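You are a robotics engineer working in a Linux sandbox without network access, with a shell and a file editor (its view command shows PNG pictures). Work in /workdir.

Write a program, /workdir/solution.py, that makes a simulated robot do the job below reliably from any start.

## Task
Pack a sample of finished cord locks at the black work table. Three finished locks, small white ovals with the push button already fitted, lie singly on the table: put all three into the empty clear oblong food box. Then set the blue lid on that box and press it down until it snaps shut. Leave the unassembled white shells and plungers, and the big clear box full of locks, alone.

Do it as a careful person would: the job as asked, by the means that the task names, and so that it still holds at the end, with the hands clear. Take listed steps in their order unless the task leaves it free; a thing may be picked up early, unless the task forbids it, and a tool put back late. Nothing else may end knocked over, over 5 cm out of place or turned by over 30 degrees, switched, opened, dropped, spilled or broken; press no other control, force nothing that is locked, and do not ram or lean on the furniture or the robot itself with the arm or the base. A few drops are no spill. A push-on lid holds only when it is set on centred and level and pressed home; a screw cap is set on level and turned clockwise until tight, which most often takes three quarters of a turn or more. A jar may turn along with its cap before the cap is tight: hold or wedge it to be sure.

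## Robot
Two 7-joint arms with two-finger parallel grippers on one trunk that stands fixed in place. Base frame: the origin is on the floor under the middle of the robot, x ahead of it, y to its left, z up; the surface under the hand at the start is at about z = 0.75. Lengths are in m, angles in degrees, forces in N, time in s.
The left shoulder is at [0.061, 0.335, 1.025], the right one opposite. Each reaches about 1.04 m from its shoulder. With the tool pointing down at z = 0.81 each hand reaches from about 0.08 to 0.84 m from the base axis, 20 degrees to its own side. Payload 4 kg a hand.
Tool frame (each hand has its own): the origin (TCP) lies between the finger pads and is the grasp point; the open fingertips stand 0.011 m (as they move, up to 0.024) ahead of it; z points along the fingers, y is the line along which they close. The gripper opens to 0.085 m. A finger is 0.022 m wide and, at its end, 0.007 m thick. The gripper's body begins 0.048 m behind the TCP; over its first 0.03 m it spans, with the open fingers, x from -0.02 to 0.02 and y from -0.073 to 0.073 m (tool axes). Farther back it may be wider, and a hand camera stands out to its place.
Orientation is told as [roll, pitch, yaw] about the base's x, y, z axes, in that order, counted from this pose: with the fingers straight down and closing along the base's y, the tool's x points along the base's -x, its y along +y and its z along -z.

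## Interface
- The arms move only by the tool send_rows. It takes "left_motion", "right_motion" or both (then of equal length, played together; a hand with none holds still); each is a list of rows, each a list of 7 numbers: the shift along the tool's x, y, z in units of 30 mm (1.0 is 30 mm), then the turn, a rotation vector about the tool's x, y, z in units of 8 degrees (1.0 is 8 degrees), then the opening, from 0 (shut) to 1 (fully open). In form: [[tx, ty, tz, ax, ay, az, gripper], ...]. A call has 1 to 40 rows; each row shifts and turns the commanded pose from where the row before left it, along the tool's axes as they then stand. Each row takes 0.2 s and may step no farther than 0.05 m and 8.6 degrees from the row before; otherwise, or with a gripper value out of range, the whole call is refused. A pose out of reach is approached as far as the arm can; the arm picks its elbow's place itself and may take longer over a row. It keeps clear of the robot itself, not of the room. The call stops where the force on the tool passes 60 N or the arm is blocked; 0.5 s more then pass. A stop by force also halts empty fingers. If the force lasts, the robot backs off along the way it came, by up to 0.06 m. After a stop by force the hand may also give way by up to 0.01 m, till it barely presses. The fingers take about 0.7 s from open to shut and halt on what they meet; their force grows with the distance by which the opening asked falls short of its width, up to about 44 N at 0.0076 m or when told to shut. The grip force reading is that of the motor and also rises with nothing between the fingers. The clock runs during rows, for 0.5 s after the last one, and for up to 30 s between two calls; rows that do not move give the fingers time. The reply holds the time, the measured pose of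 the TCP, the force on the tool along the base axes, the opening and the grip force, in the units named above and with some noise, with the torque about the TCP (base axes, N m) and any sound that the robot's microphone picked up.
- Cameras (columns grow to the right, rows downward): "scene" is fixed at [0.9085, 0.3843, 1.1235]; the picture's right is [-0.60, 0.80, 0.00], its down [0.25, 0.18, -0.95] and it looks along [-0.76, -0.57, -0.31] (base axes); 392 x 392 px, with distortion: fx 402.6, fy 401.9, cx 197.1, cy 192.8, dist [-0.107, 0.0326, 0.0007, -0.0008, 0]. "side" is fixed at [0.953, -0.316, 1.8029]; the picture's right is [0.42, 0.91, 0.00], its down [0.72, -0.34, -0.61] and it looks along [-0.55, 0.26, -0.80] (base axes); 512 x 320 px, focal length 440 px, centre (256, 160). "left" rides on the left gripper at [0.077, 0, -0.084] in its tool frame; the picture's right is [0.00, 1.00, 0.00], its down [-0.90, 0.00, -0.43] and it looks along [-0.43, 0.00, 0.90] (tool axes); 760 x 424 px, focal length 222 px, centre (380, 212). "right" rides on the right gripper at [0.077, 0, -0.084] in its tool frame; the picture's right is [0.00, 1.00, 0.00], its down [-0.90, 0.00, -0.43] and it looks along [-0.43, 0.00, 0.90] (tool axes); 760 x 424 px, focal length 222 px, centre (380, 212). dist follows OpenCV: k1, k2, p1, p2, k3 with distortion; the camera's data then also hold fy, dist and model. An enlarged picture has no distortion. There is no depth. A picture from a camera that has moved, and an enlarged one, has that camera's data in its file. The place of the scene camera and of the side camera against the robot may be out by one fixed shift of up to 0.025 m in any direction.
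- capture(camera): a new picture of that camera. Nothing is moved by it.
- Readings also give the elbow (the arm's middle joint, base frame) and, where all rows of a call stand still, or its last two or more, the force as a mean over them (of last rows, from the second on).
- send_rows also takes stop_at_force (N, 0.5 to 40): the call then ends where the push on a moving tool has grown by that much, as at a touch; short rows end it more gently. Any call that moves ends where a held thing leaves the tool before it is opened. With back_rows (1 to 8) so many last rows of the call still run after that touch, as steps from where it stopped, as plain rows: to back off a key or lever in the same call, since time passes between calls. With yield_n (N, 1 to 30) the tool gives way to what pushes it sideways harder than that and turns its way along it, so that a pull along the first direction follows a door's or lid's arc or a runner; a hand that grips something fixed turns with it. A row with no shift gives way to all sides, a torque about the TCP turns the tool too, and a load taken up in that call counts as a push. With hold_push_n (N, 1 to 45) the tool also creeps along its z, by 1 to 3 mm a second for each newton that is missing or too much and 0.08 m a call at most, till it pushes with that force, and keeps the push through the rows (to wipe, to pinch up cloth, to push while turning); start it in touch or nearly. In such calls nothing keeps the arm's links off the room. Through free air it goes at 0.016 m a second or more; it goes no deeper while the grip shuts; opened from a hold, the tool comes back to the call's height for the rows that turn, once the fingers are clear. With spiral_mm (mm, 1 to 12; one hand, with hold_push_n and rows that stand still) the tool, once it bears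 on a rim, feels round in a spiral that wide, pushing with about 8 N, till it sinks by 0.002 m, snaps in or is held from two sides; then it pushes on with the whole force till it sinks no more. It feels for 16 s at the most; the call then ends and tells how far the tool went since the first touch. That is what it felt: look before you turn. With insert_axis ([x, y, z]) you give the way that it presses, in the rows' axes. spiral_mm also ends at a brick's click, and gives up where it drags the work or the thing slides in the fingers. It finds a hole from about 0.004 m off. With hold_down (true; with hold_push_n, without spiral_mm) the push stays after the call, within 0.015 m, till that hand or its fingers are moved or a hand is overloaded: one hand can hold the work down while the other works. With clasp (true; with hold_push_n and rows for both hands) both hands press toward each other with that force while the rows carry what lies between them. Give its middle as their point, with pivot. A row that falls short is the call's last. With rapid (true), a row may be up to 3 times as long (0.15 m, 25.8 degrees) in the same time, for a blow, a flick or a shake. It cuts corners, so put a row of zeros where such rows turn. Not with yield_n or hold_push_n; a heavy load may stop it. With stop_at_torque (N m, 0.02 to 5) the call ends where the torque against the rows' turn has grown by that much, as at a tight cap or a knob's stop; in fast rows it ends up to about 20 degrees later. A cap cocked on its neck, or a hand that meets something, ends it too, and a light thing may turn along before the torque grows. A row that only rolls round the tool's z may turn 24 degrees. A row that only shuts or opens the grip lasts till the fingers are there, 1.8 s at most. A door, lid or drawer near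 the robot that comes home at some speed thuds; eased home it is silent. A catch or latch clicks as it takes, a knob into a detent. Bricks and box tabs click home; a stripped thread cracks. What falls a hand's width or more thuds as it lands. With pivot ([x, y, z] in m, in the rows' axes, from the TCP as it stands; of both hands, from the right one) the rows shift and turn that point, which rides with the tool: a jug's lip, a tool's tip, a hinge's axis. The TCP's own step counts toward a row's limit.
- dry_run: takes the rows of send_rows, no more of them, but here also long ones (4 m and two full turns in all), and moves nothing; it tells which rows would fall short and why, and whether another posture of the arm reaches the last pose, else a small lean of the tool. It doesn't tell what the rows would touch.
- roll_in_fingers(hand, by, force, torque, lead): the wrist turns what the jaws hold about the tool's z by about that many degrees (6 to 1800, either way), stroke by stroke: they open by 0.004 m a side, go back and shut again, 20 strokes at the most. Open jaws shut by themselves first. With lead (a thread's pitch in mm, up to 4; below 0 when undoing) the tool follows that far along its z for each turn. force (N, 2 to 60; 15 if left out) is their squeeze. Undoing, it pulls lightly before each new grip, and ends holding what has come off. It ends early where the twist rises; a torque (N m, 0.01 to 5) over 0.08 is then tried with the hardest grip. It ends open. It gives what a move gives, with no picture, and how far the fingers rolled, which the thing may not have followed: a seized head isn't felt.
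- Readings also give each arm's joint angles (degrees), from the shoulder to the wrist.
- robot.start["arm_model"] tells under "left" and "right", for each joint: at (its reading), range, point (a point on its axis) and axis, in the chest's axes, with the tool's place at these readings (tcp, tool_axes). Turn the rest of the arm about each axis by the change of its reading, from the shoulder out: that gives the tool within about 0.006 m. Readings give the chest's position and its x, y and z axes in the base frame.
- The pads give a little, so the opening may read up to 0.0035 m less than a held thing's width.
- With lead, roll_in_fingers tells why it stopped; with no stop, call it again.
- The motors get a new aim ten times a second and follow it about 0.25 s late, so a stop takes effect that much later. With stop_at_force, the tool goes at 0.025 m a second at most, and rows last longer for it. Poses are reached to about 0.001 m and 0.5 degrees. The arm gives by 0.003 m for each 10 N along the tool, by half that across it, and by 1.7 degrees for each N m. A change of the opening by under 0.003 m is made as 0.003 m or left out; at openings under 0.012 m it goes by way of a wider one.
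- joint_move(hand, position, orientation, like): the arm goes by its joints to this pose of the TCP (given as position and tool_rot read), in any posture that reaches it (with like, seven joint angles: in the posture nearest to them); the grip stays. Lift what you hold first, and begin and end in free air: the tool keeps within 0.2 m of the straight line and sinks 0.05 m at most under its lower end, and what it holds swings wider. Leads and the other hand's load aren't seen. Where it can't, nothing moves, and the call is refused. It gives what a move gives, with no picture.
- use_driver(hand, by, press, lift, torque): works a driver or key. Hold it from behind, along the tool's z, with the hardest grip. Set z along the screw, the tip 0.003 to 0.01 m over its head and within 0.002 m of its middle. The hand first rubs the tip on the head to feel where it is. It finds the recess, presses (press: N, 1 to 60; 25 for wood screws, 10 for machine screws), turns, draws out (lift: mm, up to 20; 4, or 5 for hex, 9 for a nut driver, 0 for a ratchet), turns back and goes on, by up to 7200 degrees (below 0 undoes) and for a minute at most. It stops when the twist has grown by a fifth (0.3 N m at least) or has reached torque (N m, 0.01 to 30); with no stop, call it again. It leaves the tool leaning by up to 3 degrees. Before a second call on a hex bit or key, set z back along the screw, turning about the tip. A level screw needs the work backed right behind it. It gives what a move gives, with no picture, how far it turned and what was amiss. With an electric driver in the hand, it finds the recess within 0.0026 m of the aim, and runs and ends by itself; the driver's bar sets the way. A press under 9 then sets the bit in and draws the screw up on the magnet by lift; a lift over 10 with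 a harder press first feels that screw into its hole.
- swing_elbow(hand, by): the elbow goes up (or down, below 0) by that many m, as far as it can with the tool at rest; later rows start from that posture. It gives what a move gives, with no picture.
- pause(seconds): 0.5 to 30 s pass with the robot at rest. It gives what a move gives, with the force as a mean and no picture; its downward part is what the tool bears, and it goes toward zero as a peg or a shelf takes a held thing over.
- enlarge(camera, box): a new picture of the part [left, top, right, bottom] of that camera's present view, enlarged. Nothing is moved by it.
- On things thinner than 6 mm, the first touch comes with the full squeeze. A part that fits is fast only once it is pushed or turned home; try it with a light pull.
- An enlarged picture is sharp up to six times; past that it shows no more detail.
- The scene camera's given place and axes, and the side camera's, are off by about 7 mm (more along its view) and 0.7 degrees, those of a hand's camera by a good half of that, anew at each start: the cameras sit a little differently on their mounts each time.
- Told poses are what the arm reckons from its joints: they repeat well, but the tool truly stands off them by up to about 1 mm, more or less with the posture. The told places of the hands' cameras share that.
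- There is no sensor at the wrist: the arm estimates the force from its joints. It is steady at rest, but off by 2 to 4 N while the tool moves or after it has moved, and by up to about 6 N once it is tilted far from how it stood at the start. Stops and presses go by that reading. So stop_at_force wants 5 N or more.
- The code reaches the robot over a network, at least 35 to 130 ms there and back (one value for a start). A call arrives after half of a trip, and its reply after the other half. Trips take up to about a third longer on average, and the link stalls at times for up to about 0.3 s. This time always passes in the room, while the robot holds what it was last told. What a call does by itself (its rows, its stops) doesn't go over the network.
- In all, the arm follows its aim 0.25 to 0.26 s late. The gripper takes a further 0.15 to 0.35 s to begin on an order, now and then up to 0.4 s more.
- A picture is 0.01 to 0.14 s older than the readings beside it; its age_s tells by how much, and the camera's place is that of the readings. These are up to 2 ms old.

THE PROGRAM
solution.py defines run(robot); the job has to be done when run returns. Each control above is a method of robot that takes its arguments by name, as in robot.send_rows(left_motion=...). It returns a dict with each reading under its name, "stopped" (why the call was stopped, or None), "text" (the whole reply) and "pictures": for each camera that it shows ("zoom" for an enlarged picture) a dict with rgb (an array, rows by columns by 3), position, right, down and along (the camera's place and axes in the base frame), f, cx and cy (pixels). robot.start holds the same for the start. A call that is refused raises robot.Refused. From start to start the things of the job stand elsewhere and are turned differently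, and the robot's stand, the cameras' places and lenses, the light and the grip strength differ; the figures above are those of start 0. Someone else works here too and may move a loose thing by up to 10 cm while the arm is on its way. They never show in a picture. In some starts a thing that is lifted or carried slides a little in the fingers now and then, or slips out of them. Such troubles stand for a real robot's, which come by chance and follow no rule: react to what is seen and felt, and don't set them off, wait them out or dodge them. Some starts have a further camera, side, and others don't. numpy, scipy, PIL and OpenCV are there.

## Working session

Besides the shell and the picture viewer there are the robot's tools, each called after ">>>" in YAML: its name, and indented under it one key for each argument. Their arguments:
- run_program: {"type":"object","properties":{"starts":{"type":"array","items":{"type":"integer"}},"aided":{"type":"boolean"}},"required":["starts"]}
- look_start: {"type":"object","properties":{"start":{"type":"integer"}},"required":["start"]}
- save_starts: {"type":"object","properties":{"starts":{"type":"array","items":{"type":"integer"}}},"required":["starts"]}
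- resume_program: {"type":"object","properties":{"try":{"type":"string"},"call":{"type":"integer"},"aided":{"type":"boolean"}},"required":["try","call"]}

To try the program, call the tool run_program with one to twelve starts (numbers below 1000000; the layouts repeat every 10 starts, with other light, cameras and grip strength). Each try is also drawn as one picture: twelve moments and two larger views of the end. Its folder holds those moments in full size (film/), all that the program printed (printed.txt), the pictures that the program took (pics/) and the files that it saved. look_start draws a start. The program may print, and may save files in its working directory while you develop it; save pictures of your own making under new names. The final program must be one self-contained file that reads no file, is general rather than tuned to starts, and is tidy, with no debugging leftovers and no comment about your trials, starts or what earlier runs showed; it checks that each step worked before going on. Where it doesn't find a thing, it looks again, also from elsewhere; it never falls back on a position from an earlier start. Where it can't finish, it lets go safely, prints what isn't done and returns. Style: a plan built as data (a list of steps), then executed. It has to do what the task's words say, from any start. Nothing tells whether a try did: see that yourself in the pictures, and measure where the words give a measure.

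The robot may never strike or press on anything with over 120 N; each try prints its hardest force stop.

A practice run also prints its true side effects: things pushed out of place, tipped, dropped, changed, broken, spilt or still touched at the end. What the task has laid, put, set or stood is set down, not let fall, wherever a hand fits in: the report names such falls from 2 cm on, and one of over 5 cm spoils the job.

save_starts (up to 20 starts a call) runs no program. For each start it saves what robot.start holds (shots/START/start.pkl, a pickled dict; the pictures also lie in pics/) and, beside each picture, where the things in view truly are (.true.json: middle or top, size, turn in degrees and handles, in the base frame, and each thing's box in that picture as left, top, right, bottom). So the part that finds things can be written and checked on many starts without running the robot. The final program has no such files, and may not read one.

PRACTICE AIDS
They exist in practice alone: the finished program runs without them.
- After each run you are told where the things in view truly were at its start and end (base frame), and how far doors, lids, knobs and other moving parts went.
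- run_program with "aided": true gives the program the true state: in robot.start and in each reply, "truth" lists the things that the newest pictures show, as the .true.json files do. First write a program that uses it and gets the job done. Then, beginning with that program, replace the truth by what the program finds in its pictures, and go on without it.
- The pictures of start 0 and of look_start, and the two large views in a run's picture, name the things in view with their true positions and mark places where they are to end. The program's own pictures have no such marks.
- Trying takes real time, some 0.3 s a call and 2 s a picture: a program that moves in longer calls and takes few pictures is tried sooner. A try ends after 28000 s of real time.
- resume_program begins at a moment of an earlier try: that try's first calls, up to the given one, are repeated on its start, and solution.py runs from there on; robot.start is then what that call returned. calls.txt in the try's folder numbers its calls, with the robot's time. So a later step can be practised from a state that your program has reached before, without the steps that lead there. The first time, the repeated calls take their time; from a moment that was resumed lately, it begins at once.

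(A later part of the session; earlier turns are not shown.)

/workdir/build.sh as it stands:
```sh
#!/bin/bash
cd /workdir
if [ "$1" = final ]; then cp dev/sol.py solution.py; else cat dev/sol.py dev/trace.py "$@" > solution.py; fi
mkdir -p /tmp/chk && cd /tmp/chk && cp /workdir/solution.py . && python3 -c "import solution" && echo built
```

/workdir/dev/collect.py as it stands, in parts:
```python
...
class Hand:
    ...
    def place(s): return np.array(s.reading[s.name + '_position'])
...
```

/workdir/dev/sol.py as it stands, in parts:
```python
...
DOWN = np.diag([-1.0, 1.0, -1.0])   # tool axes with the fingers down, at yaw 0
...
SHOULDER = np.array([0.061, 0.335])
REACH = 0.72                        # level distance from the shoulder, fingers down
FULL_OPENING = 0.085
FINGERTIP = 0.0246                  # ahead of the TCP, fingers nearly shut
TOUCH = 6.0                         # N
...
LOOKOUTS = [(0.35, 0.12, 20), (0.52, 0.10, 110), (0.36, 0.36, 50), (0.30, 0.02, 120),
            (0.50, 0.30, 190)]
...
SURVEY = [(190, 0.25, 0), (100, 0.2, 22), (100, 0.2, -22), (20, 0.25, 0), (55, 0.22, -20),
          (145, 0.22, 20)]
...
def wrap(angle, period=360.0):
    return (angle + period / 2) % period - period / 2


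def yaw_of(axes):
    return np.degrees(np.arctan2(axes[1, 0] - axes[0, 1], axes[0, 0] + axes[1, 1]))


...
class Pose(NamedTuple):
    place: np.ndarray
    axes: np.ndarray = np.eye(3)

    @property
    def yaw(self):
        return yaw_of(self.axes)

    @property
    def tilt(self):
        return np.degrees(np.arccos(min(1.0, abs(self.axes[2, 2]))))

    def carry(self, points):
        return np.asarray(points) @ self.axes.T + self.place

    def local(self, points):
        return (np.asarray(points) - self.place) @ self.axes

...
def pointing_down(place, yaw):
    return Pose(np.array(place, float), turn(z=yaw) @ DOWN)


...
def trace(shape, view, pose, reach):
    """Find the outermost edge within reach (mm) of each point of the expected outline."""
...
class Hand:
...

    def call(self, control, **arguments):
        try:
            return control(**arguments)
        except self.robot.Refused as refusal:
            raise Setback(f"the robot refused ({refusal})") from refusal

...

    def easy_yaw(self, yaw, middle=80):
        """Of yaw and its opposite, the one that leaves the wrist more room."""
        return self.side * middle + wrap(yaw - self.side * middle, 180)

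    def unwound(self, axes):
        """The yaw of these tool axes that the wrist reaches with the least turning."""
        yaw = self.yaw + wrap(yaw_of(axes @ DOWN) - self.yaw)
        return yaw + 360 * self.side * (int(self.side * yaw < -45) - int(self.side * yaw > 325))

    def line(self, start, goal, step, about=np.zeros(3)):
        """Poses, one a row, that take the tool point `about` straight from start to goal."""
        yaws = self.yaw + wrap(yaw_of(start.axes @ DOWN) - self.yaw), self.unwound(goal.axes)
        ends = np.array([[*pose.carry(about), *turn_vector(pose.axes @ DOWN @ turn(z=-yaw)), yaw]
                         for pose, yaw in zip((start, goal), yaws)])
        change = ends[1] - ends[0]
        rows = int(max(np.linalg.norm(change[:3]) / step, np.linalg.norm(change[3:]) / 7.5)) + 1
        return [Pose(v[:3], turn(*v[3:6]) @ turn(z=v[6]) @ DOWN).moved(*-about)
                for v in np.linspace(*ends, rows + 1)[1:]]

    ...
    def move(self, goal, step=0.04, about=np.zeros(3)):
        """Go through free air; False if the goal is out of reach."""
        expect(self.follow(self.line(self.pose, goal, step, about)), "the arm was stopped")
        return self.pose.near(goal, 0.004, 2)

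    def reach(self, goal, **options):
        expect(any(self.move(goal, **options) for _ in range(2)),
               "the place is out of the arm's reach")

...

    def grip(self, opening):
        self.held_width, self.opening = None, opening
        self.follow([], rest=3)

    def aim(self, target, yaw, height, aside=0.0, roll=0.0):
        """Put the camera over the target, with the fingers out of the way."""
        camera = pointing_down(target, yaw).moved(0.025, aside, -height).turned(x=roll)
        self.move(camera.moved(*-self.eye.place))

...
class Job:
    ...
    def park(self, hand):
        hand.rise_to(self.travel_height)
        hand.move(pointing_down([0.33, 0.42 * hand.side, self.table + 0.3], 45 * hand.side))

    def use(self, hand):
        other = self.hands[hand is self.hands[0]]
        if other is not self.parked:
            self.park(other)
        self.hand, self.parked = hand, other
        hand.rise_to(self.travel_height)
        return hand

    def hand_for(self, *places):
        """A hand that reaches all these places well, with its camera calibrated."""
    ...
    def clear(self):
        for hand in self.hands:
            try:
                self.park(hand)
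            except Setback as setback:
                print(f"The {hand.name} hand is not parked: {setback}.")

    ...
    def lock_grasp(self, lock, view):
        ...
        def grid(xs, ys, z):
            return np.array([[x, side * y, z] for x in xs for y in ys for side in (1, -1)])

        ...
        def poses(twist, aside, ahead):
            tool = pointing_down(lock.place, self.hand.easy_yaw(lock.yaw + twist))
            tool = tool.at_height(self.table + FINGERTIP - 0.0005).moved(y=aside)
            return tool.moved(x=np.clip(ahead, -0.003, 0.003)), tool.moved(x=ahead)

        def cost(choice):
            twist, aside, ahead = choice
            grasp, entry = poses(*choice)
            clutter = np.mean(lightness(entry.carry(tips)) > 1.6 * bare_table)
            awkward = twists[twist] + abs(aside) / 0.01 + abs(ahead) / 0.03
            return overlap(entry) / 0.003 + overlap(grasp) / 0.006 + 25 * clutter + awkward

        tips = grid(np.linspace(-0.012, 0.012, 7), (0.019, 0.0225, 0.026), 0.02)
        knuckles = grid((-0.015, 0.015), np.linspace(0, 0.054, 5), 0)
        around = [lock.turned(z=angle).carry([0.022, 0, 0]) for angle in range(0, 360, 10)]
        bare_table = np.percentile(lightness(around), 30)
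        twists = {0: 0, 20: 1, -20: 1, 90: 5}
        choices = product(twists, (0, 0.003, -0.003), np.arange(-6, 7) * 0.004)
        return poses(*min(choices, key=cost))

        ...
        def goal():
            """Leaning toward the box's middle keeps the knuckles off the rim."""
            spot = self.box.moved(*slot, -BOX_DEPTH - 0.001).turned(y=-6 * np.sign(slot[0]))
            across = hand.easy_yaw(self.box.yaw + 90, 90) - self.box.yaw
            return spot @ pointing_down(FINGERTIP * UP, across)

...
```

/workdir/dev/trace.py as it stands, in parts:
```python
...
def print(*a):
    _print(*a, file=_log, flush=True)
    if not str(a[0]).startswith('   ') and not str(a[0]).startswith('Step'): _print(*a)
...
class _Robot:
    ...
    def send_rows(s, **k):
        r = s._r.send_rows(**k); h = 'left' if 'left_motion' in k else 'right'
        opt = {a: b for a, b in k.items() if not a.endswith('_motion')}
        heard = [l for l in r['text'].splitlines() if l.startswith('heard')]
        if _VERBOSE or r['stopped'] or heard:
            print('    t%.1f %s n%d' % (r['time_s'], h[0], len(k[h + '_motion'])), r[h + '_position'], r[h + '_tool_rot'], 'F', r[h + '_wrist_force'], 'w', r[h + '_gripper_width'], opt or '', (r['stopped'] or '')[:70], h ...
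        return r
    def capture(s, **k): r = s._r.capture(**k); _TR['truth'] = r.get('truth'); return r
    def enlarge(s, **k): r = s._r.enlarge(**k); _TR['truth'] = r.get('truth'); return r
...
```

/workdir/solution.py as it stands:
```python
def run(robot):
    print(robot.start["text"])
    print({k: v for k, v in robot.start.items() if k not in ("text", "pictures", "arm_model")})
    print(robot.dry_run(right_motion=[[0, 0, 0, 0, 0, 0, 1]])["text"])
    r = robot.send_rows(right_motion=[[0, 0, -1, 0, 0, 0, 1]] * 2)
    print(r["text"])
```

```bash
cd /workdir && python3 - <<'EOF'
import re
s=open('dev/trace.py').read()
s=s.replace("""opt or '', (r['stopped'] or '')[:70], heard or '')""","""opt or '', (r['stopped'] or '')[:70], heard or '', 'J', [round(j) for j in r[h + '_joint angles']], [l[-70:] for l in r['text'].splitlines() if 'out of reach' in l] or '')""")
s=s.replace("""    def capture(s, **k)""","""    def joint_move(s, **k):
        r = s._r.joint_move(**k); h = k['hand']
        print('    t%.1f JOINT_MOVE %s' % (r['time_s'], h), r[h + '_position'], r[h + '_tool_rot'], r['stopped'], 'J', [round(j) for j in r[h + '_joint angles']]); return r
    def capture(s, **k)""")
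open('dev/trace.py','w').write(s)
EOF
cat > dev/x5.py <<'EOF'

def run(robot):
    job = Job(_Robot(robot))
    for hand in job.hands:
        job.use(hand)
        for rep in range(2):
            print('   park'); job.park(hand)
            for x, y, yaw in LOOKOUTS:
                hand.aim([x, hand.side * y, 0.75], hand.side * yaw, 0.34)
            for x, y in [(0.3, 0.1), (0.45, -0.1), (0.3, 0.25)]:
                print('   survey', x, y)
                for yaw, height, roll in SURVEY[:4]:
                    hand.aim([x, hand.side * y, 0.81], hand.side * yaw, height, roll=roll)
    job.clear()
EOF
./build.sh dev/x5.py
```

```text
built
```

>>> run_program:
  starts: [0,2]

```text
start 0: the program ran to its end; ended at 244 s after 76 calls; force stops 0; side effects: none; picture: runs/042_start0/film.png
truly, at the start (base frame, m): finished cord lock middle [0.58, 0.03, 0.754], turned 90.0 degrees; lidded box middle [0.381, -0.09, 0.78], turned -170.0 degrees; finished cord lock middle [0.44, -0.23, 0.754], turned 90.0 degrees; finished cord lock middle [0.36, -0.21, 0.754], turned 90.0 degrees; cord lock button middle [0.447, -0.23, 0.754], slid to -0.0 (shut 0.0, open 0.004); bench scale tare button middle [0.584, -0.185, 0.769], slid to -0.0 (shut 0.0, open 0.002); cord lock button middle [0.367, -0.21, 0.754], slid to -0.0 (shut 0.0, open 0.004); parts scoop middle [0.648, -0.262, 0.771], turned -180.0 degrees; lid middle [0.46, 0.121, 0.763], turned 90.0 degrees; spring stock bag middle [0.622, -0.445, 0.761]; bench scale middle [0.67, -0.13, 0.759], turned -90.0 degrees; cord lock button middle [0.587, 0.03, 0.754], slid to -0.0 (shut 0.0, open 0.004); shell stock bag middle [0.619, -0.551, 0.766]; clear cup middle [0.755, -0.465, 0.785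], turned 90.0 degrees; purple cord bag middle [0.826, -0.317, 0.785]; long lilac cord middle [0.826, -0.314, 0.782]
truly, at the end (base frame, m): finished cord lock middle [0.58, 0.03, 0.754], turned 90.0 degrees; lidded box middle [0.381, -0.09, 0.78], turned -170.0 degrees; finished cord lock middle [0.44, -0.23, 0.754], turned 90.0 degrees; finished cord lock middle [0.36, -0.21, 0.754], turned 90.0 degrees; cord lock button middle [0.367, -0.21, 0.754], slid to -0.0 (shut 0.0, open 0.004); cord lock button middle [0.447, -0.23, 0.754], slid to -0.0 (shut 0.0, open 0.004); spring stock bag middle [0.622, -0.445, 0.761]; shell stock bag middle [0.619, -0.551, 0.766]; lid middle [0.46, 0.121, 0.763], turned 90.0 degrees; bench scale tare button middle [0.584, -0.185, 0.769], slid to -0.0 (shut 0.0, open 0.002)
truly, parts that move: cord lock button slides from 0 (shut) to 4 (open) mm: -0 at the start, -0 to -0 on the way, -0 at the end; bench scale tare button slides from 0 (shut) to 2 (open) mm: -0 at the start, -0 to -0 on the way, -0 at the end

start 2: the program ran to its end; ended at 237 s after 76 calls; force stops 0; side effects: none; picture: runs/042_start2/film.png
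truly, at the start (base frame, m): finished cord lock middle [0.63, 0.13, 0.754], turned 90.0 degrees; lidded box middle [0.498, -0.001, 0.78], turned -92.0 degrees; finished cord lock middle [0.49, -0.13, 0.754], turned 90.0 degrees; finished cord lock middle [0.41, -0.11, 0.754], turned 90.0 degrees; cord lock button middle [0.417, -0.11, 0.754], slid to -0.0 (shut 0.0, open 0.004); cord lock button middle [0.497, -0.13, 0.754], slid to -0.0 (shut 0.0, open 0.004); lid middle [0.51, 0.22, 0.763], turned 90.0 degrees; bench scale tare button middle [0.634, -0.085, 0.769], slid to -0.0 (shut 0.0, open 0.002); parts scoop middle [0.698, -0.162, 0.771], turned 180.0 degrees; bench scale middle [0.72, -0.03, 0.759], turned -90.0 degrees; cord lock button middle [0.637, 0.13, 0.754], slid to -0.0 (shut 0.0, open 0.004); spring stock bag middle [0.672, -0.345, 0.761]
truly, at the end (base frame, m): finished cord lock middle [0.63, 0.13, 0.754], turned 90.0 degrees; lidded box middle [0.498, -0.001, 0.78], turned -92.0 degrees; finished cord lock middle [0.49, -0.13, 0.754], turned 90.0 degrees; finished cord lock middle [0.41, -0.11, 0.754], turned 90.0 degrees; lid middle [0.51, 0.22, 0.763], turned 90.0 degrees; cord lock button middle [0.417, -0.11, 0.754], slid to -0.0 (shut 0.0, open 0.004); shell stock bag middle [0.669, -0.452, 0.766]; cord lock button middle [0.497, -0.13, 0.754], slid to -0.0 (shut 0.0, open 0.004)
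truly, parts that move: cord lock button slides from 0 (shut) to 4 (open) mm: -0 at the start, -0 to -0 on the way, -0 at the end; bench scale tare button slides from 0 (shut) to 2 (open) mm: -0 at the start, -0 to -0 on the way, -0 at the end
```

```bash
cd /workdir && for s in 0 2; do sed -E 's/F \[[^]]*\] w [0-9.]+ +//' runs/042_start$s/trace.txt | cut -c1-150 | awk 'NR<=46 || NR>84'| head -70; echo; done
```

```text
    t2.8 l n11 [0.3294, 0.4198, 1.0505] [-0.2, 0.1, 45.1] J [-23, -2, -4, 108, 0, 74, 154] 
   park
    t5.2 r n9 [0.3296, -0.4198, 1.0501] [0.0, 0.2, -45.2] J [-103, 15, -99, 107, 16, 76, 134] 
    t7.9 r n10 [0.3981, -0.1374, 1.0059] [0.1, -0.3, -20.1] J [-17, 28, -69, 98, 27, 74, 102] 
    t11.4 r n14 [0.5034, -0.1489, 1.0056] [-0.5, -0.2, -109.6] J [-2, 30, -39, 80, 19, 76, 32] 
    t14.0 r n10 [0.3922, -0.4003, 1.0056] [0.2, -0.2, -50.3] J [-71, 25, -80, 106, 26, 72, 113] 
    t17.3 r n12 [0.2735, -0.0646, 1.0057] [0.2, 0.1, -120.0] J [13, 11, -45, 106, 9, 67, -1] 
    t20.3 r n12 [0.4492, -0.2912, 1.0059] [0.0, 0.0, 170.1] J [-10, 15, -19, 98, 5, 68, -21] 
   survey 0.3 0.1
    t22.9 r n10 [0.2478, -0.0918, 0.9771] [0.0, 0.0, 170.2] J [19, 6, -35, 115, 4, 60, -66] 
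    t26.6 r n15 [0.2608, -0.1455, 0.9323] [-22.2, 0.2, -100.2] J [-10, 24, -50, 114, 2, 64, 40] 
    t28.9 r n8 [0.3216, -0.1568, 0.9322] [21.9, -0.4, -99.6] J [15, 6, -39, 131, 37, 41, -2] 
    t32.1 r n13 [0.3487, -0.1181, 0.9761] [0.1, -0.2, -20.2] J [-9, 20, -59, 106, 20, 64, 103] 
   survey 0.45 -0.1
    t37.7 r n25 [0.3994, 0.1091, 0.9772] [0.0, -0.1, 169.9] J [47, 37, -10, 67, 6, 76, -66] 
    t41.4 r n15 [0.4101, 0.0537, 0.9321] [-22.0, 0.2, -99.7] J [21, 50, -38, 65, 9, 84, 28] 
    t43.6 r n8 [0.4723, 0.0435, 0.9321] [22.0, -0.1, -100.3] J [40, 34, -21, 88, 39, 57, 2] 
    t47.0 r n14 [0.4992, 0.0821, 0.9761] [-0.2, 0.0, -20.0] J [26, 51, -47, 53, 34, 88, 99] 
   survey 0.3 0.25
    t52.6 r n25 [0.2491, -0.2419, 0.9751] [-0.4, 0.2, 170.0] J [0, -9, -20, 128, -4, 60, -28] 
    t56.2 r n15 [0.2601, -0.2961, 0.932] [-22.1, 0.1, -99.9] J [-8, 13, -12, 121, -3, 68, 78] 
    t58.5 r n8 [0.3226, -0.307, 0.9326] [21.8, -0.2, -99.7] J [-6, -10, -18, 143, 12, 26, 58] 
    t61.9 r n14 [0.3487, -0.2672, 0.9762] [0.1, -0.1, -20.2] J [4, 4, -9, 117, 1, 59, 147] 
   park
    t63.9 r n7 [0.33, -0.42, 1.0503] [-0.3, 0.0, -45.0] J [-11, -3, 7, 108, 1, 74, 153] 
    t66.5 r n10 [0.4002, -0.1377, 1.0067] [0.0, -0.1, -20.2] J [16, 14, -17, 98, 5, 68, 126] 
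    t70.0 r n14 [0.5021, -0.1487, 1.0068] [-0.1, 0.2, -109.6] J [23, 25, 1, 82, -1, 73, 49] 
    t72.6 r n10 [0.3928, -0.3995, 1.0065] [0.3, -0.1, -50.2] J [-36, 9, -28, 106, 4, 66, 137] 
    t76.0 r n12 [0.2743, -0.0653, 1.0055] [-0.1, -0.4, -119.8] J [42, 8, -10, 106, 2, 67, 8] 
    t79.0 r n12 [0.4484, -0.2918, 1.0059] [-0.2, 0.0, 169.9] J [16, 14, 13, 99, -4, 68, -12] 
   survey 0.3 0.1
    t81.6 r n10 [0.2483, -0.0908, 0.976] [-0.2, 0.0, 170.0] J [45, 5, -7, 116, 1, 60, -62] 
    t85.2 r n15 [0.26, -0.1463, 0.9319] [-22.0, -0.2, -100.1] J [20, 17, -10, 115, -12, 66, 57] 
    t87.6 r n8 [0.3224, -0.1569, 0.9327] [22.1, 0.0, -100.0] J [40, 4, -12, 132, 34, 39, 2] 
    t91.0 r n14 [0.3488, -0.1172, 0.9762] [0.1, -0.2, -19.9] J [15, 13, -26, 107, 7, 61, 117] 
   survey 0.45 -0.1
    t96.7 r n25 [0.3993, 0.1087, 0.9756] [0.1, -0.1, 169.7] J [56, 36, 8, 68, -5, 76, -59] 
    t100.3 r n15 [0.41, 0.0543, 0.9327] [-21.9, 0.0, -100.0] J [30, 46, -18, 65, -5, 84, 37] 
    t102.5 r n8 [0.4724, 0.043, 0.932] [21.8, 0.0, -99.6] J [51, 32, -2, 89, 26, 52, 12] 
    t105.9 r n14 [0.4984, 0.0826, 0.976] [0.0, -0.1, -20.3] J [31, 47, -30, 54, 21, 84, 105] 
   survey 0.3 0.25
    t111.5 r n25 [0.249, -0.2411, 0.9764] [0.1, 0.2, 169.9] J [20, -9, -4, 128, 0, 60, -34] 
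    t115.2 r n15 [0.2605, -0.2962, 0.9318] [-22.3, 0.2, -99.8] J [11, 12, 10, 122, -7, 68, 84] 
    t117.4 r n8 [0.3219, -0.307, 0.9332] [22.1, 0.1, -100.2] J [13, -10, -2, 144, 20, 27, 48] 
    t120.8 r n14 [0.3496, -0.2675, 0.9753] [-0.1, 0.1, -20.0] J [22, 3, 11, 117, -1, 60, 149] 
    t122.8 r n7 [0.3296, -0.4189, 1.0506] [-0.1, -0.1, -44.7] J [8, -4, 24, 109, 2, 74, 152] 
    t225.6 l n14 [0.4976, -0.0826, 0.9757] [0.2, -0.1, 19.9] J [40, 44, -9, 54, 6, 82, 113] 
   survey 0.3 0.25
    t231.2 l n25 [0.2492, 0.2398, 0.9749] [0.2, 0.0, -169.9] J [45, -10, 17, 129, 3, 60, -40] 
    t234.8 l n15 [0.3216, 0.306, 0.9321] [-21.9, 0.0, 100.1] J [52, -12, 30, 145, 35, 31, 30] 
    t237.2 l n8 [0.2592, 0.2949, 0.9316] [21.8, -0.3, 99.7] J [50, 17, 58, 123, -15, 71, 98] 
    t240.6 l n14 [0.3484, 0.2687, 0.9761] [-0.2, 0.2, 20.1] J [52, 3, 43, 118, -3, 60, 152] 
    t241.8 r n3 [0.3303, -0.4204, 1.0504] [-0.2, -0.1, -45.2] J [7, -3, 24, 109, 2, 74, 152] 
    t243.8 l n7 [0.3288, 0.4203, 1.0499] [-0.2, 0.1, 45.1] J [44, -8, 57, 110, 6, 74, 146] 

    t2.1 l n8 [0.3297, 0.4199, 1.0499] [0.1, 0.2, 44.8] J [90, -40, 63, 110, 35, 91, 102] 
   park
    t4.7 r n10 [0.3301, -0.42, 1.0503] [0.0, 0.1, -44.9] J [-37, -2, -17, 108, -1, 74, 155] 
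    t7.2 r n10 [0.399, -0.1371, 1.0057] [-0.1, -0.1, -20.1] J [-2, 18, -41, 98, 13, 69, 117] 
    t10.6 r n14 [0.5028, -0.1499, 1.006] [-0.1, 0.1, -109.7] J [10, 26, -18, 81, 8, 74, 41] 
    t13.1 r n10 [0.3924, -0.3991, 1.0064] [0.1, 0.1, -50.4] J [-59, 14, -56, 105, 12, 68, 128] 
    t16.4 r n12 [0.2732, -0.0651, 1.0044] [0.1, -0.1, -119.9] J [25, 9, -30, 106, 5, 66, 3] 
    t19.3 r n12 [0.4492, -0.2917, 1.0065] [0.2, 0.2, 170.0] J [1, 14, -6, 98, 2, 68, -17] 
   survey 0.3 0.1
    t21.9 r n10 [0.2478, -0.0914, 0.9771] [0.2, 0.1, 170.0] J [30, 6, -24, 115, 3, 60, -65] 
    t25.4 r n15 [0.2607, -0.1464, 0.9318] [-22.3, 0.4, -99.9] J [3, 20, -31, 114, -6, 65, 50] 
    t27.7 r n8 [0.3219, -0.156, 0.9333] [22.0, -0.2, -100.1] J [24, 5, -30, 131, 36, 40, -1] 
    t31.0 r n14 [0.3491, -0.1185, 0.9762] [0.1, -0.3, -19.7] J [6, 15, -37, 107, 10, 62, 113] 
   survey 0.45 -0.1
    t36.6 r n25 [0.3997, 0.1091, 0.9763] [0.0, -0.2, 170.1] J [53, 36, 2, 68, -1, 76, -61] 
    t40.1 r n15 [0.4097, 0.0532, 0.9325] [-21.9, 0.2, -100.2] J [26, 47, -26, 65, 0, 83, 34] 
    t42.2 r n8 [0.472, 0.0442, 0.9323] [22.0, 0.0, -100.0] J [47, 33, -9, 88, 31, 54, 8] 
    t45.6 r n14 [0.4995, 0.0825, 0.976] [-0.1, 0.0, -20.1] J [29, 48, -36, 53, 26, 86, 103] 
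   survey 0.3 0.25
    t51.1 r n25 [0.2489, -0.2419, 0.9766] [0.0, 0.1, 170.0] J [14, -9, -9, 128, -2, 61, -32] 
    t54.7 r n15 [0.2601, -0.2961, 0.9319] [-22.0, 0.0, -100.2] J [3, 12, 1, 122, -5, 68, 81] 
    t56.8 r n8 [0.3224, -0.3067, 0.9324] [21.9, -0.3, -99.6] J [5, -9, -9, 144, 17, 26, 52] 
    t60.1 r n14 [0.3495, -0.2679, 0.976] [0.4, 0.3, -20.1] J [14, 3, 3, 117, -1, 60, 149] 
   park
    t62.1 r n7 [0.3292, -0.4199, 1.0509] [-0.2, -0.4, -45.2] J [0, -3, 17, 109, 1, 74, 152] 
    t64.6 r n10 [0.3987, -0.136, 1.0071] [0.0, 0.2, -20.0] J [24, 14, -7, 98, 2, 68, 129] 
    t68.2 r n15 [0.5018, -0.1499, 1.006] [0.0, 0.2, -109.9] J [30, 25, 13, 83, -6, 73, 53] 
    t70.8 r n10 [0.3944, -0.3997, 1.0064] [0.0, -0.3, -49.9] J [-21, 8, -10, 106, 2, 66, 140] 
    t74.1 r n12 [0.274, -0.0653, 1.007] [0.0, -0.1, -119.9] J [50, 7, 0, 106, 0, 67, 9] 
    t77.0 r n12 [0.4488, -0.2918, 1.0053] [-0.2, 0.1, 169.8] J [23, 14, 23, 99, -6, 68, -9] 
   survey 0.3 0.1
    t79.6 r n10 [0.2474, -0.0918, 0.9768] [-0.2, -0.2, 170.2] J [53, 4, 2, 116, 0, 60, -61] 
    t83.1 r n15 [0.2603, -0.1457, 0.9326] [-22.0, -0.2, -100.1] J [29, 16, 2, 115, -15, 67, 61] 
    t85.4 r n8 [0.3218, -0.1571, 0.9324] [21.8, 0.2, -100.1] J [50, 3, -3, 132, 32, 38, 3] 
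    t88.8 r n14 [0.3491, -0.1172, 0.9766] [0.0, -0.2, -19.8] J [23, 12, -16, 107, 4, 61, 120] 
   survey 0.45 -0.1
    t94.3 r n25 [0.399, 0.1085, 0.9754] [0.2, 0.1, 169.8] J [61, 37, 18, 68, -10, 76, -55] 
    t97.8 r n15 [0.4104, 0.0535, 0.9322] [-22.1, 0.2, -100.0] J [33, 45, -10, 65, -10, 84, 42] 
    t100.0 r n8 [0.4718, 0.0445, 0.9329] [21.8, -0.2, -100.0] J [58, 32, 8, 88, 19, 51, 17] 
    t103.3 r n14 [0.4988, 0.0817, 0.9757] [0.3, 0.0, -20.1] J [34, 45, -21, 54, 15, 82, 109] 
   survey 0.3 0.25
    t108.9 r n25 [0.2496, -0.2415, 0.9772] [-0.1, 0.0, 170.3] J [31, -9, 5, 128, 1, 61, -36] 
    t112.4 r n15 [0.26, -0.2962, 0.9323] [-21.9, -0.1, -100.2] J [20, 12, 20, 122, -8, 68, 85] 
    t114.7 r n8 [0.3218, -0.3066, 0.9327] [21.8, -0.3, -100.0] J [23, -10, 6, 144, 24, 28, 44] 
    t118.0 r n14 [0.3492, -0.2681, 0.9761] [0.1, -0.2, -20.1] J [32, 3, 21, 118, -1, 59, 150] 
    t119.9 r n7 [0.3297, -0.4197, 1.0498] [0.1, 0.1, -45.0] J [18, -4, 34, 109, 2, 74, 151] 
    t218.9 l n14 [0.4991, -0.0815, 0.9763] [0.1, -0.1, 20.1] J [58, 46, 36, 55, -25, 85, 131] 
   survey 0.3 0.25
    t224.4 l n25 [0.2488, 0.2402, 0.9753] [-0.1, -0.2, -170.0] J [119, 30, 128, 130, -24, 71, 12] 
    t228.4 l n15 [0.3221, 0.3082, 0.9307] [-22.0, 0.3, 99.8] J [169, 11, 166, 145, 5, 24, 73] 
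    t230.6 l n8 [0.2589, 0.2957, 0.9321] [21.6, -0.2, 100.2] J [149, -13, 145, 123, 2, 67, 74] 
    t233.9 l n14 [0.349, 0.2682, 0.9746] [-0.1, 0.4, 20.1] J [135, -4, 124, 118, 4, 59, 147] 
    t235.1 r n3 [0.3306, -0.4202, 1.0498] [0.1, 0.1, -45.0] J [18, -4, 34, 109, 2, 74, 151] 
    t237.0 l n7 [0.3302, 0.4195, 1.0504] [-0.1, 0.1, 44.9] J [114, 5, 141, 109, -3, 75, 163] 
```

```bash
cd /workdir && cp dev/sol.py dev/sol_v4.py && python3 - <<'EOF'
s=open('dev/sol.py').read()
def rep(a,b):
    global s
    assert s.count(a)==1,(s.count(a),a)
    s=s.replace(a,b)
rep("""FULL_OPENING = 0.085
""","""EASY_JOINTS = [-45, -2, -25, 108, 0, 74, 155]       # of a parked arm
FULL_OPENING = 0.085
""")
rep("""    def call(self, control, **arguments):""","""    @property
    def cramped(self):
        \"\"\"The upper arm's roll drifts as the hand works, and in the end costs it its reach.\"\"\"
        return abs(self.reading[self.name + "_joint angles"][2] - EASY_JOINTS[2]) > 70

    def call(self, control, **arguments):""")
rep("""    def easy_yaw(self, yaw, middle=80):""","""    def bearing(self, place):
        \"\"\"The way from the shoulder to a place, counted outward from straight ahead.\"\"\"
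        x, y = np.multiply(place[:2], [1, self.side]) - SHOULDER
        return np.degrees(np.arctan2(y, x))

    def easy_yaw(self, yaw, middle):""")
rep("""    def unwound(self, axes):
        \"\"\"The yaw of these tool axes that the wrist reaches with the least turning.\"\"\"
        yaw = self.yaw + wrap(yaw_of(axes @ DOWN) - self.yaw)
        return yaw + 360 * self.side * (int(self.side * yaw < -45) - int(self.side * yaw > 325))
""","""    def unwound(self, goal):
        \"\"\"The goal's yaw by the short way round, unless that takes the wrist well past its end.\"\"\"
        change = wrap(yaw_of(goal.axes @ DOWN) - self.yaw)
        wound = self.side * (self.yaw + change) - self.bearing(goal.place)
        turns = int(wound < -5) - int(wound > 365) if abs(change) > 10 else 0
        return self.yaw + change + 360 * self.side * turns
""")
rep("self.unwound(goal.axes)","self.unwound(goal)")
rep("""    def grip(self, opening):""","""    def ease(self):
        \"\"\"Bring a parked arm into its easy posture, with the hand staying where it is.\"\"\"
        self.reading = self.call(self.robot.joint_move, hand=self.name, like=EASY_JOINTS,
                                 position=self.reading[self.name + "_position"],
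                                 orientation=self.reading[self.name + "_tool_rot"])

    def grip(self, opening):""")
rep("""        self.hand, self.parked = hand, other
""","""        self.hand, self.parked = hand, other
        if hand.cramped:
            self.park(hand)
            hand.ease()
""")
rep("""            tool = pointing_down(lock.place, self.hand.easy_yaw(lock.yaw + twist))
""","""            tool = pointing_down(lock.place, self.hand.easy_yaw(lock.yaw + twist, easiest))
""")
rep("""        tips = grid(""","""        easiest = max(80, 100 + self.hand.bearing(lock.place))
        tips = grid(""")
open('dev/sol.py','w').write(s)
EOF
grep -n "easy_yaw" dev/sol.py
cat > dev/x5.py <<'EOF'

def run(robot):
    job = Job(_Robot(robot))
    for hand in job.hands[::-1]:
        job.use(hand)
        for x, y, z in [(0.4, 0.3, 0.9), (0.55, 0.2, 0.9), (0.45, -0.1, 0.9), (0.3, 0.1, 0.9)]:
            p = [x, hand.side * y, z]
            for w in (40, -4, -14, 180, 340, 364, 373, 200):
                print('   wound', w, hand.move(pointing_down(p, hand.side * (w + hand.bearing(p)))), round(hand.yaw))
            job.use(hand)
    job.clear()
EOF
./build.sh dev/x5.py
```

```text
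549:    def easy_yaw(self, yaw, middle):
824:                self.look_into_box(self.hand.easy_yaw(yaw, 110))
827:                self.look_into_box(self.hand.easy_yaw(yaw, 110))
897:            tool = pointing_down(lock.place, self.hand.easy_yaw(lock.yaw + twist, easiest))
939:            across = hand.easy_yaw(self.box.yaw + 90, 90) - self.box.yaw
967:            hand.aim(rough.place, hand.easy_yaw(rough.yaw, 100), 0.23, aside)
1005:        yaw = hand.easy_yaw(self.box.yaw, np.clip(hand.side * hand.yaw, 70, 210))
1128:                                hand.easy_yaw(self.lid.yaw, 100))
built
```

>>> run_program:
  starts: [2]

```text
start 2: the program ran to its end; ended at 276 s after 73 calls; force stops 0; side effects: none; picture: runs/043_start2/film.png
truly, at the start (base frame, m): finished cord lock middle [0.63, 0.13, 0.754], turned 90.0 degrees; lidded box middle [0.498, -0.001, 0.78], turned -92.0 degrees; finished cord lock middle [0.49, -0.13, 0.754], turned 90.0 degrees; finished cord lock middle [0.41, -0.11, 0.754], turned 90.0 degrees; cord lock button middle [0.417, -0.11, 0.754], slid to -0.0 (shut 0.0, open 0.004); cord lock button middle [0.497, -0.13, 0.754], slid to -0.0 (shut 0.0, open 0.004); lid middle [0.51, 0.22, 0.763], turned 90.0 degrees; bench scale tare button middle [0.634, -0.085, 0.769], slid to -0.0 (shut 0.0, open 0.002); parts scoop middle [0.698, -0.162, 0.771], turned 180.0 degrees; bench scale middle [0.72, -0.03, 0.759], turned -90.0 degrees; cord lock button middle [0.637, 0.13, 0.754], slid to -0.0 (shut 0.0, open 0.004); spring stock bag middle [0.672, -0.345, 0.761]
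truly, at the end (base frame, m): finished cord lock middle [0.63, 0.13, 0.754], turned 90.0 degrees; lidded box middle [0.498, -0.001, 0.78], turned -92.0 degrees; finished cord lock middle [0.49, -0.13, 0.754], turned 90.0 degrees; finished cord lock middle [0.41, -0.11, 0.754], turned 90.0 degrees; lid middle [0.51, 0.22, 0.763], turned 90.0 degrees; cord lock button middle [0.417, -0.11, 0.754], slid to -0.0 (shut 0.0, open 0.004); shell stock bag middle [0.669, -0.452, 0.766]; cord lock button middle [0.497, -0.13, 0.754], slid to -0.0 (shut 0.0, open 0.004)
truly, parts that move: cord lock button slides from 0 (shut) to 4 (open) mm: -0 at the start, -0 to -0 on the way, -0 at the end; bench scale tare button slides from 0 (shut) to 2 (open) mm: -0 at the start, -0 to -0 on the way, -0 at the end
```

```bash
cd /workdir && sed -E 's/F \[[^]]*\] w [0-9.]+ +//' runs/043_start2/trace.txt | cut -c1-190 | awk '/wound/{printf "%s <- %s\n",$0,last; next} /JOINT/{print} {last=$0}' | head -75
```

```text
    t11.3 JOINT_MOVE left [0.3294, 0.4192, 1.0503] [0.2, -0.4, 44.9] None J [-34, -2, -16, 108, 0, 74, 154]
   wound 40 True 34 <-     t13.4 l n8 [0.4, 0.2994, 0.9004] [-0.6, 0.2, 34.2] J [-15, 18, -25, 118, 10, 46, 131] 
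   wound -4 True -10 <-     t15.6 l n8 [0.3997, 0.3002, 0.8993] [0.1, 0.4, -9.9] J [-23, 20, -36, 117, 16, 48, 168] 
   wound -14 True -20 <-     t16.9 l n4 [0.4007, 0.3001, 0.9006] [0.0, -0.2, -19.8] J [-30, 22, -46, 117, 21, 49, 172] 
   wound 180 True 174 <-     t23.1 l n28 [0.4008, 0.3001, 0.9006] [-0.2, 0.0, 174.0] J [3, 16, -3, 118, 1, 46, 0] 
   wound 340 True 334 <-     t28.4 l n24 [0.4009, 0.2997, 0.9005] [-0.1, 0.2, -25.8] J [30, 17, 32, 119, -12, 47, -145] 
   wound 364 True 358 <-     t30.1 l n6 [0.3997, 0.3002, 0.9004] [0.0, -0.3, -1.9] J [35, 18, 38, 120, -15, 47, -166] 
   wound 373 True 367 <-     t31.5 l n4 [0.4004, 0.2999, 0.8997] [0.2, 0.0, 7.0] J [39, 19, 43, 119, -17, 48, -173] 
   wound 200 True 194 <-     t37.2 l n26 [0.4002, 0.2999, 0.9001] [0.1, -0.2, -165.8] J [8, 16, 4, 118, -2, 46, -17] 
   wound 40 True 25 <-     t42.8 l n25 [0.5497, 0.2006, 0.9001] [-0.2, 0.1, 24.6] J [-7, 40, -37, 86, 26, 63, 120] 
   wound -4 True -19 <-     t44.9 l n8 [0.5502, 0.2, 0.9001] [-0.1, -0.2, -19.3] J [-12, 44, -48, 86, 34, 66, 158] 
   wound -14 True 330 <-     t55.9 l n9 [0.5501, 0.1997, 0.8998] [0.3, -0.2, -29.7] J [40, 39, 43, 88, -28, 64, -142] 
   wound 180 True 164 <-     t61.4 l n25 [0.5503, 0.1992, 0.9002] [0.1, -0.3, 164.2] J [14, 35, -1, 86, 0, 60, 1] 
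   wound 340 True 325 <-     t66.8 l n24 [0.5501, 0.1993, 0.8999] [0.1, -0.2, -35.4] J [39, 38, 40, 88, -27, 63, -137] 
   wound 364 True 349 <-     t68.5 l n6 [0.5498, 0.2004, 0.9002] [0.1, 0.1, -11.2] J [42, 40, 46, 88, -31, 66, -158] 
   wound 373 True 357 <-     t69.8 l n4 [0.5497, 0.1995, 0.9005] [0.1, 0.1, -2.5] J [43, 41, 48, 88, -32, 66, -166] 
   wound 200 True 185 <-     t75.6 l n26 [0.5503, 0.1999, 0.9006] [0.2, -0.1, -175.4] J [17, 34, 3, 87, -2, 59, -17] 
   wound 40 True -8 <-     t81.7 l n28 [0.4488, -0.0996, 0.8997] [0.0, 0.0, -8.3] J [28, 50, -42, 68, 32, 73, 120] 
   wound -4 True -52 <-     t83.8 l n8 [0.4495, -0.0999, 0.8996] [0.2, 0.0, -52.4] J [25, 53, -51, 68, 40, 76, 159] 
   wound -14 True -62 <-     t85.2 l n4 [0.4505, -0.1004, 0.8999] [0.0, -0.2, -62.3] J [24, 54, -53, 68, 42, 77, 168] 
   wound 180 True 132 <-     t91.3 l n28 [0.4508, -0.1004, 0.8999] [-0.2, 0.0, 132.0] J [44, 44, -8, 68, 6, 68, -4] 
   wound 340 True 292 <-     t96.7 l n24 [0.4507, -0.1004, 0.9] [-0.4, 0.2, -68.2] J [62, 46, 30, 69, -22, 71, -144] 
   wound 364 True 316 <-     t98.4 l n6 [0.4496, -0.1001, 0.9002] [0.1, -0.1, -44.1] J [65, 46, 36, 70, -26, 71, -166] 
   wound 373 True 324 <-     t99.7 l n4 [0.45, -0.0997, 0.8995] [0.1, -0.1, -35.6] J [67, 47, 39, 70, -29, 72, -173] 
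   wound 200 True 152 <-     t105.5 l n26 [0.4505, -0.0995, 0.8995] [0.1, -0.3, 152.2] J [46, 44, -3, 68, 2, 68, -21] 
   wound 40 True -5 <-     t110.6 l n23 [0.2998, 0.1004, 0.8992] [-0.2, 0.0, -4.7] J [5, 22, -49, 119, 23, 48, 117] 
   wound -4 True -48 <-     t112.8 l n8 [0.3002, 0.0995, 0.8998] [0.1, -0.1, -48.3] J [-2, 28, -62, 118, 32, 52, 151] 
   wound -14 True 301 <-     t123.7 l n9 [0.2999, 0.0996, 0.9002] [0.2, 0.0, -58.8] J [59, 15, 18, 120, -6, 45, -158] 
   wound 180 True 136 <-     t129.3 l n25 [0.3005, 0.0996, 0.8998] [-0.1, 0.1, 135.6] J [30, 16, -16, 119, 6, 45, -6] 
   wound 340 True 295 <-     t134.6 l n24 [0.3, 0.0998, 0.9] [-0.3, -0.2, -64.6] J [57, 15, 16, 120, -6, 45, -152] 
   wound 364 True 319 <-     t136.4 l n6 [0.3001, 0.0994, 0.8997] [0.0, 0.4, -40.6] J [61, 16, 21, 120, -8, 46, -174] 
   wound 373 True 328 <-     t137.7 l n4 [0.3002, 0.1, 0.9003] [-0.1, -0.2, -31.6] J [76, 17, 40, 121, -15, 47, -175] 
   wound 200 True 156 <-     t143.4 l n26 [0.3001, 0.1002, 0.8998] [-0.3, 0.2, 155.8] J [47, 15, 4, 120, -1, 45, -18] 
   wound 40 True -34 <-     t149.5 r n8 [0.3996, -0.2997, 0.8996] [-0.2, 0.1, -34.0] J [-16, 18, -26, 118, 11, 47, 129] 
   wound -4 True 10 <-     t151.7 r n8 [0.4004, -0.3002, 0.9003] [-0.2, -0.1, 9.9] J [-24, 20, -38, 117, 17, 48, 167] 
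   wound -14 True 20 <-     t153.0 r n4 [0.4001, -0.3001, 0.8999] [0.3, 0.1, 20.2] J [-32, 23, -48, 117, 22, 49, 172] 
   wound 180 True -174 <-     t159.2 r n28 [0.3997, -0.3009, 0.9003] [0.1, 0.5, -174.1] J [1, 16, -5, 119, 2, 45, -1] 
   wound 340 True -334 <-     t164.5 r n24 [0.3997, -0.301, 0.9006] [0.1, 0.4, 25.7] J [29, 17, 30, 119, -12, 47, -146] 
   wound 364 True -358 <-     t166.2 r n6 [0.4001, -0.2997, 0.9002] [-0.1, -0.1, 2.0] J [34, 18, 36, 119, -14, 47, -167] 
   wound 373 True -367 <-     t167.6 r n4 [0.4004, -0.2999, 0.8999] [-0.1, -0.1, -7.0] J [39, 19, 44, 119, -18, 48, -172] 
   wound 200 True -194 <-     t173.3 r n26 [0.4005, -0.2999, 0.8997] [-0.2, -0.4, 165.7] J [8, 16, 4, 118, -2, 46, -17] 
   wound 40 True -25 <-     t178.9 r n25 [0.5494, -0.2001, 0.9003] [0.1, -0.2, -24.6] J [-7, 40, -37, 86, 26, 62, 120] 
   wound -4 True 20 <-     t181.0 r n8 [0.5501, -0.1995, 0.8997] [-0.1, -0.1, 19.6] J [-12, 44, -48, 86, 34, 66, 158] 
   wound -14 True 29 <-     t182.3 r n4 [0.5499, -0.2004, 0.8999] [0.3, 0.1, 29.4] J [-13, 45, -50, 85, 36, 67, 166] 
   wound 180 True -165 <-     t188.5 r n28 [0.5504, -0.2004, 0.8992] [0.3, 0.1, -164.7] J [14, 34, -1, 87, 1, 59, 0] 
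   wound 340 True -325 <-     t193.8 r n24 [0.5492, -0.2003, 0.9] [0.1, -0.1, 35.4] J [39, 39, 41, 88, -27, 64, -137] 
   wound 364 True -349 <-     t195.6 r n6 [0.5506, -0.1998, 0.8997] [0.0, -0.1, 11.4] J [42, 40, 47, 88, -32, 65, -157] 
   wound 373 True -358 <-     t196.9 r n4 [0.5497, -0.2004, 0.9002] [-0.2, 0.0, 2.5] J [44, 41, 49, 88, -33, 66, -165] 
   wound 200 True -184 <-     t202.6 r n26 [0.5502, -0.2001, 0.8998] [-0.1, 0.0, 175.7] J [17, 34, 4, 87, -3, 59, -17] 
   wound 40 True 8 <-     t208.8 r n28 [0.4511, 0.1003, 0.9009] [0.1, 0.0, 8.1] J [28, 50, -43, 68, 33, 73, 119] 
   wound -4 True 52 <-     t210.9 r n8 [0.4492, 0.0998, 0.9005] [0.2, 0.1, 52.1] J [25, 54, -52, 68, 40, 76, 159] 
   wound -14 True -298 <-     t221.8 r n9 [0.4497, 0.1001, 0.9006] [0.1, -0.1, 62.3] J [63, 46, 31, 70, -23, 70, -150] 
   wound 180 True -132 <-     t227.3 r n25 [0.45, 0.0999, 0.9008] [0.1, -0.2, -131.6] J [43, 44, -10, 68, 7, 68, -4] 
   wound 340 True -292 <-     t232.7 r n24 [0.4497, 0.0999, 0.9005] [0.1, -0.2, 68.2] J [62, 45, 29, 70, -21, 70, -145] 
   wound 364 True -316 <-     t234.4 r n6 [0.4499, 0.0999, 0.9] [0.1, 0.2, 44.2] J [64, 46, 34, 70, -26, 72, -166] 
   wound 373 True -325 <-     t235.8 r n4 [0.4503, 0.1004, 0.9005] [-0.2, -0.2, 35.0] J [67, 47, 39, 70, -29, 72, -173] 
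   wound 200 True -152 <-     t241.5 r n26 [0.4503, 0.1002, 0.9] [-0.2, -0.1, -151.5] J [46, 44, -3, 69, 2, 68, -21] 
   wound 40 True 4 <-     t246.6 r n23 [0.2995, -0.0998, 0.9005] [-0.2, -0.3, 4.0] J [7, 22, -48, 119, 22, 48, 116] 
   wound -4 True 49 <-     t248.8 r n8 [0.2997, -0.0996, 0.9] [0.2, 0.2, 48.9] J [-2, 28, -61, 118, 31, 52, 152] 
   wound -14 True 58 <-     t250.1 r n4 [0.3004, -0.1001, 0.8997] [0.1, 0.1, 58.5] J [-3, 29, -64, 118, 33, 53, 160] 
   wound 180 True -136 <-     t256.3 r n28 [0.3004, -0.1004, 0.8997] [0.1, 0.3, -135.5] J [31, 16, -15, 120, 6, 45, -6] 
   wound 340 True -295 <-     t261.6 r n24 [0.3003, -0.0998, 0.9] [0.0, 0.1, 64.7] J [58, 15, 17, 120, -6, 46, -152] 
   wound 364 True -319 <-     t263.3 r n6 [0.3, -0.1004, 0.8999] [0.0, 0.1, 40.6] J [62, 15, 22, 120, -8, 46, -174] 
   wound 373 True -329 <-     t264.7 r n4 [0.3002, -0.1003, 0.9004] [0.1, 0.0, 31.2] J [75, 17, 40, 121, -15, 47, -175] 
   wound 200 True -156 <-     t270.4 r n26 [0.2998, -0.1001, 0.9] [0.1, 0.1, -155.6] J [46, 15, 3, 120, -1, 45, -18] 
```

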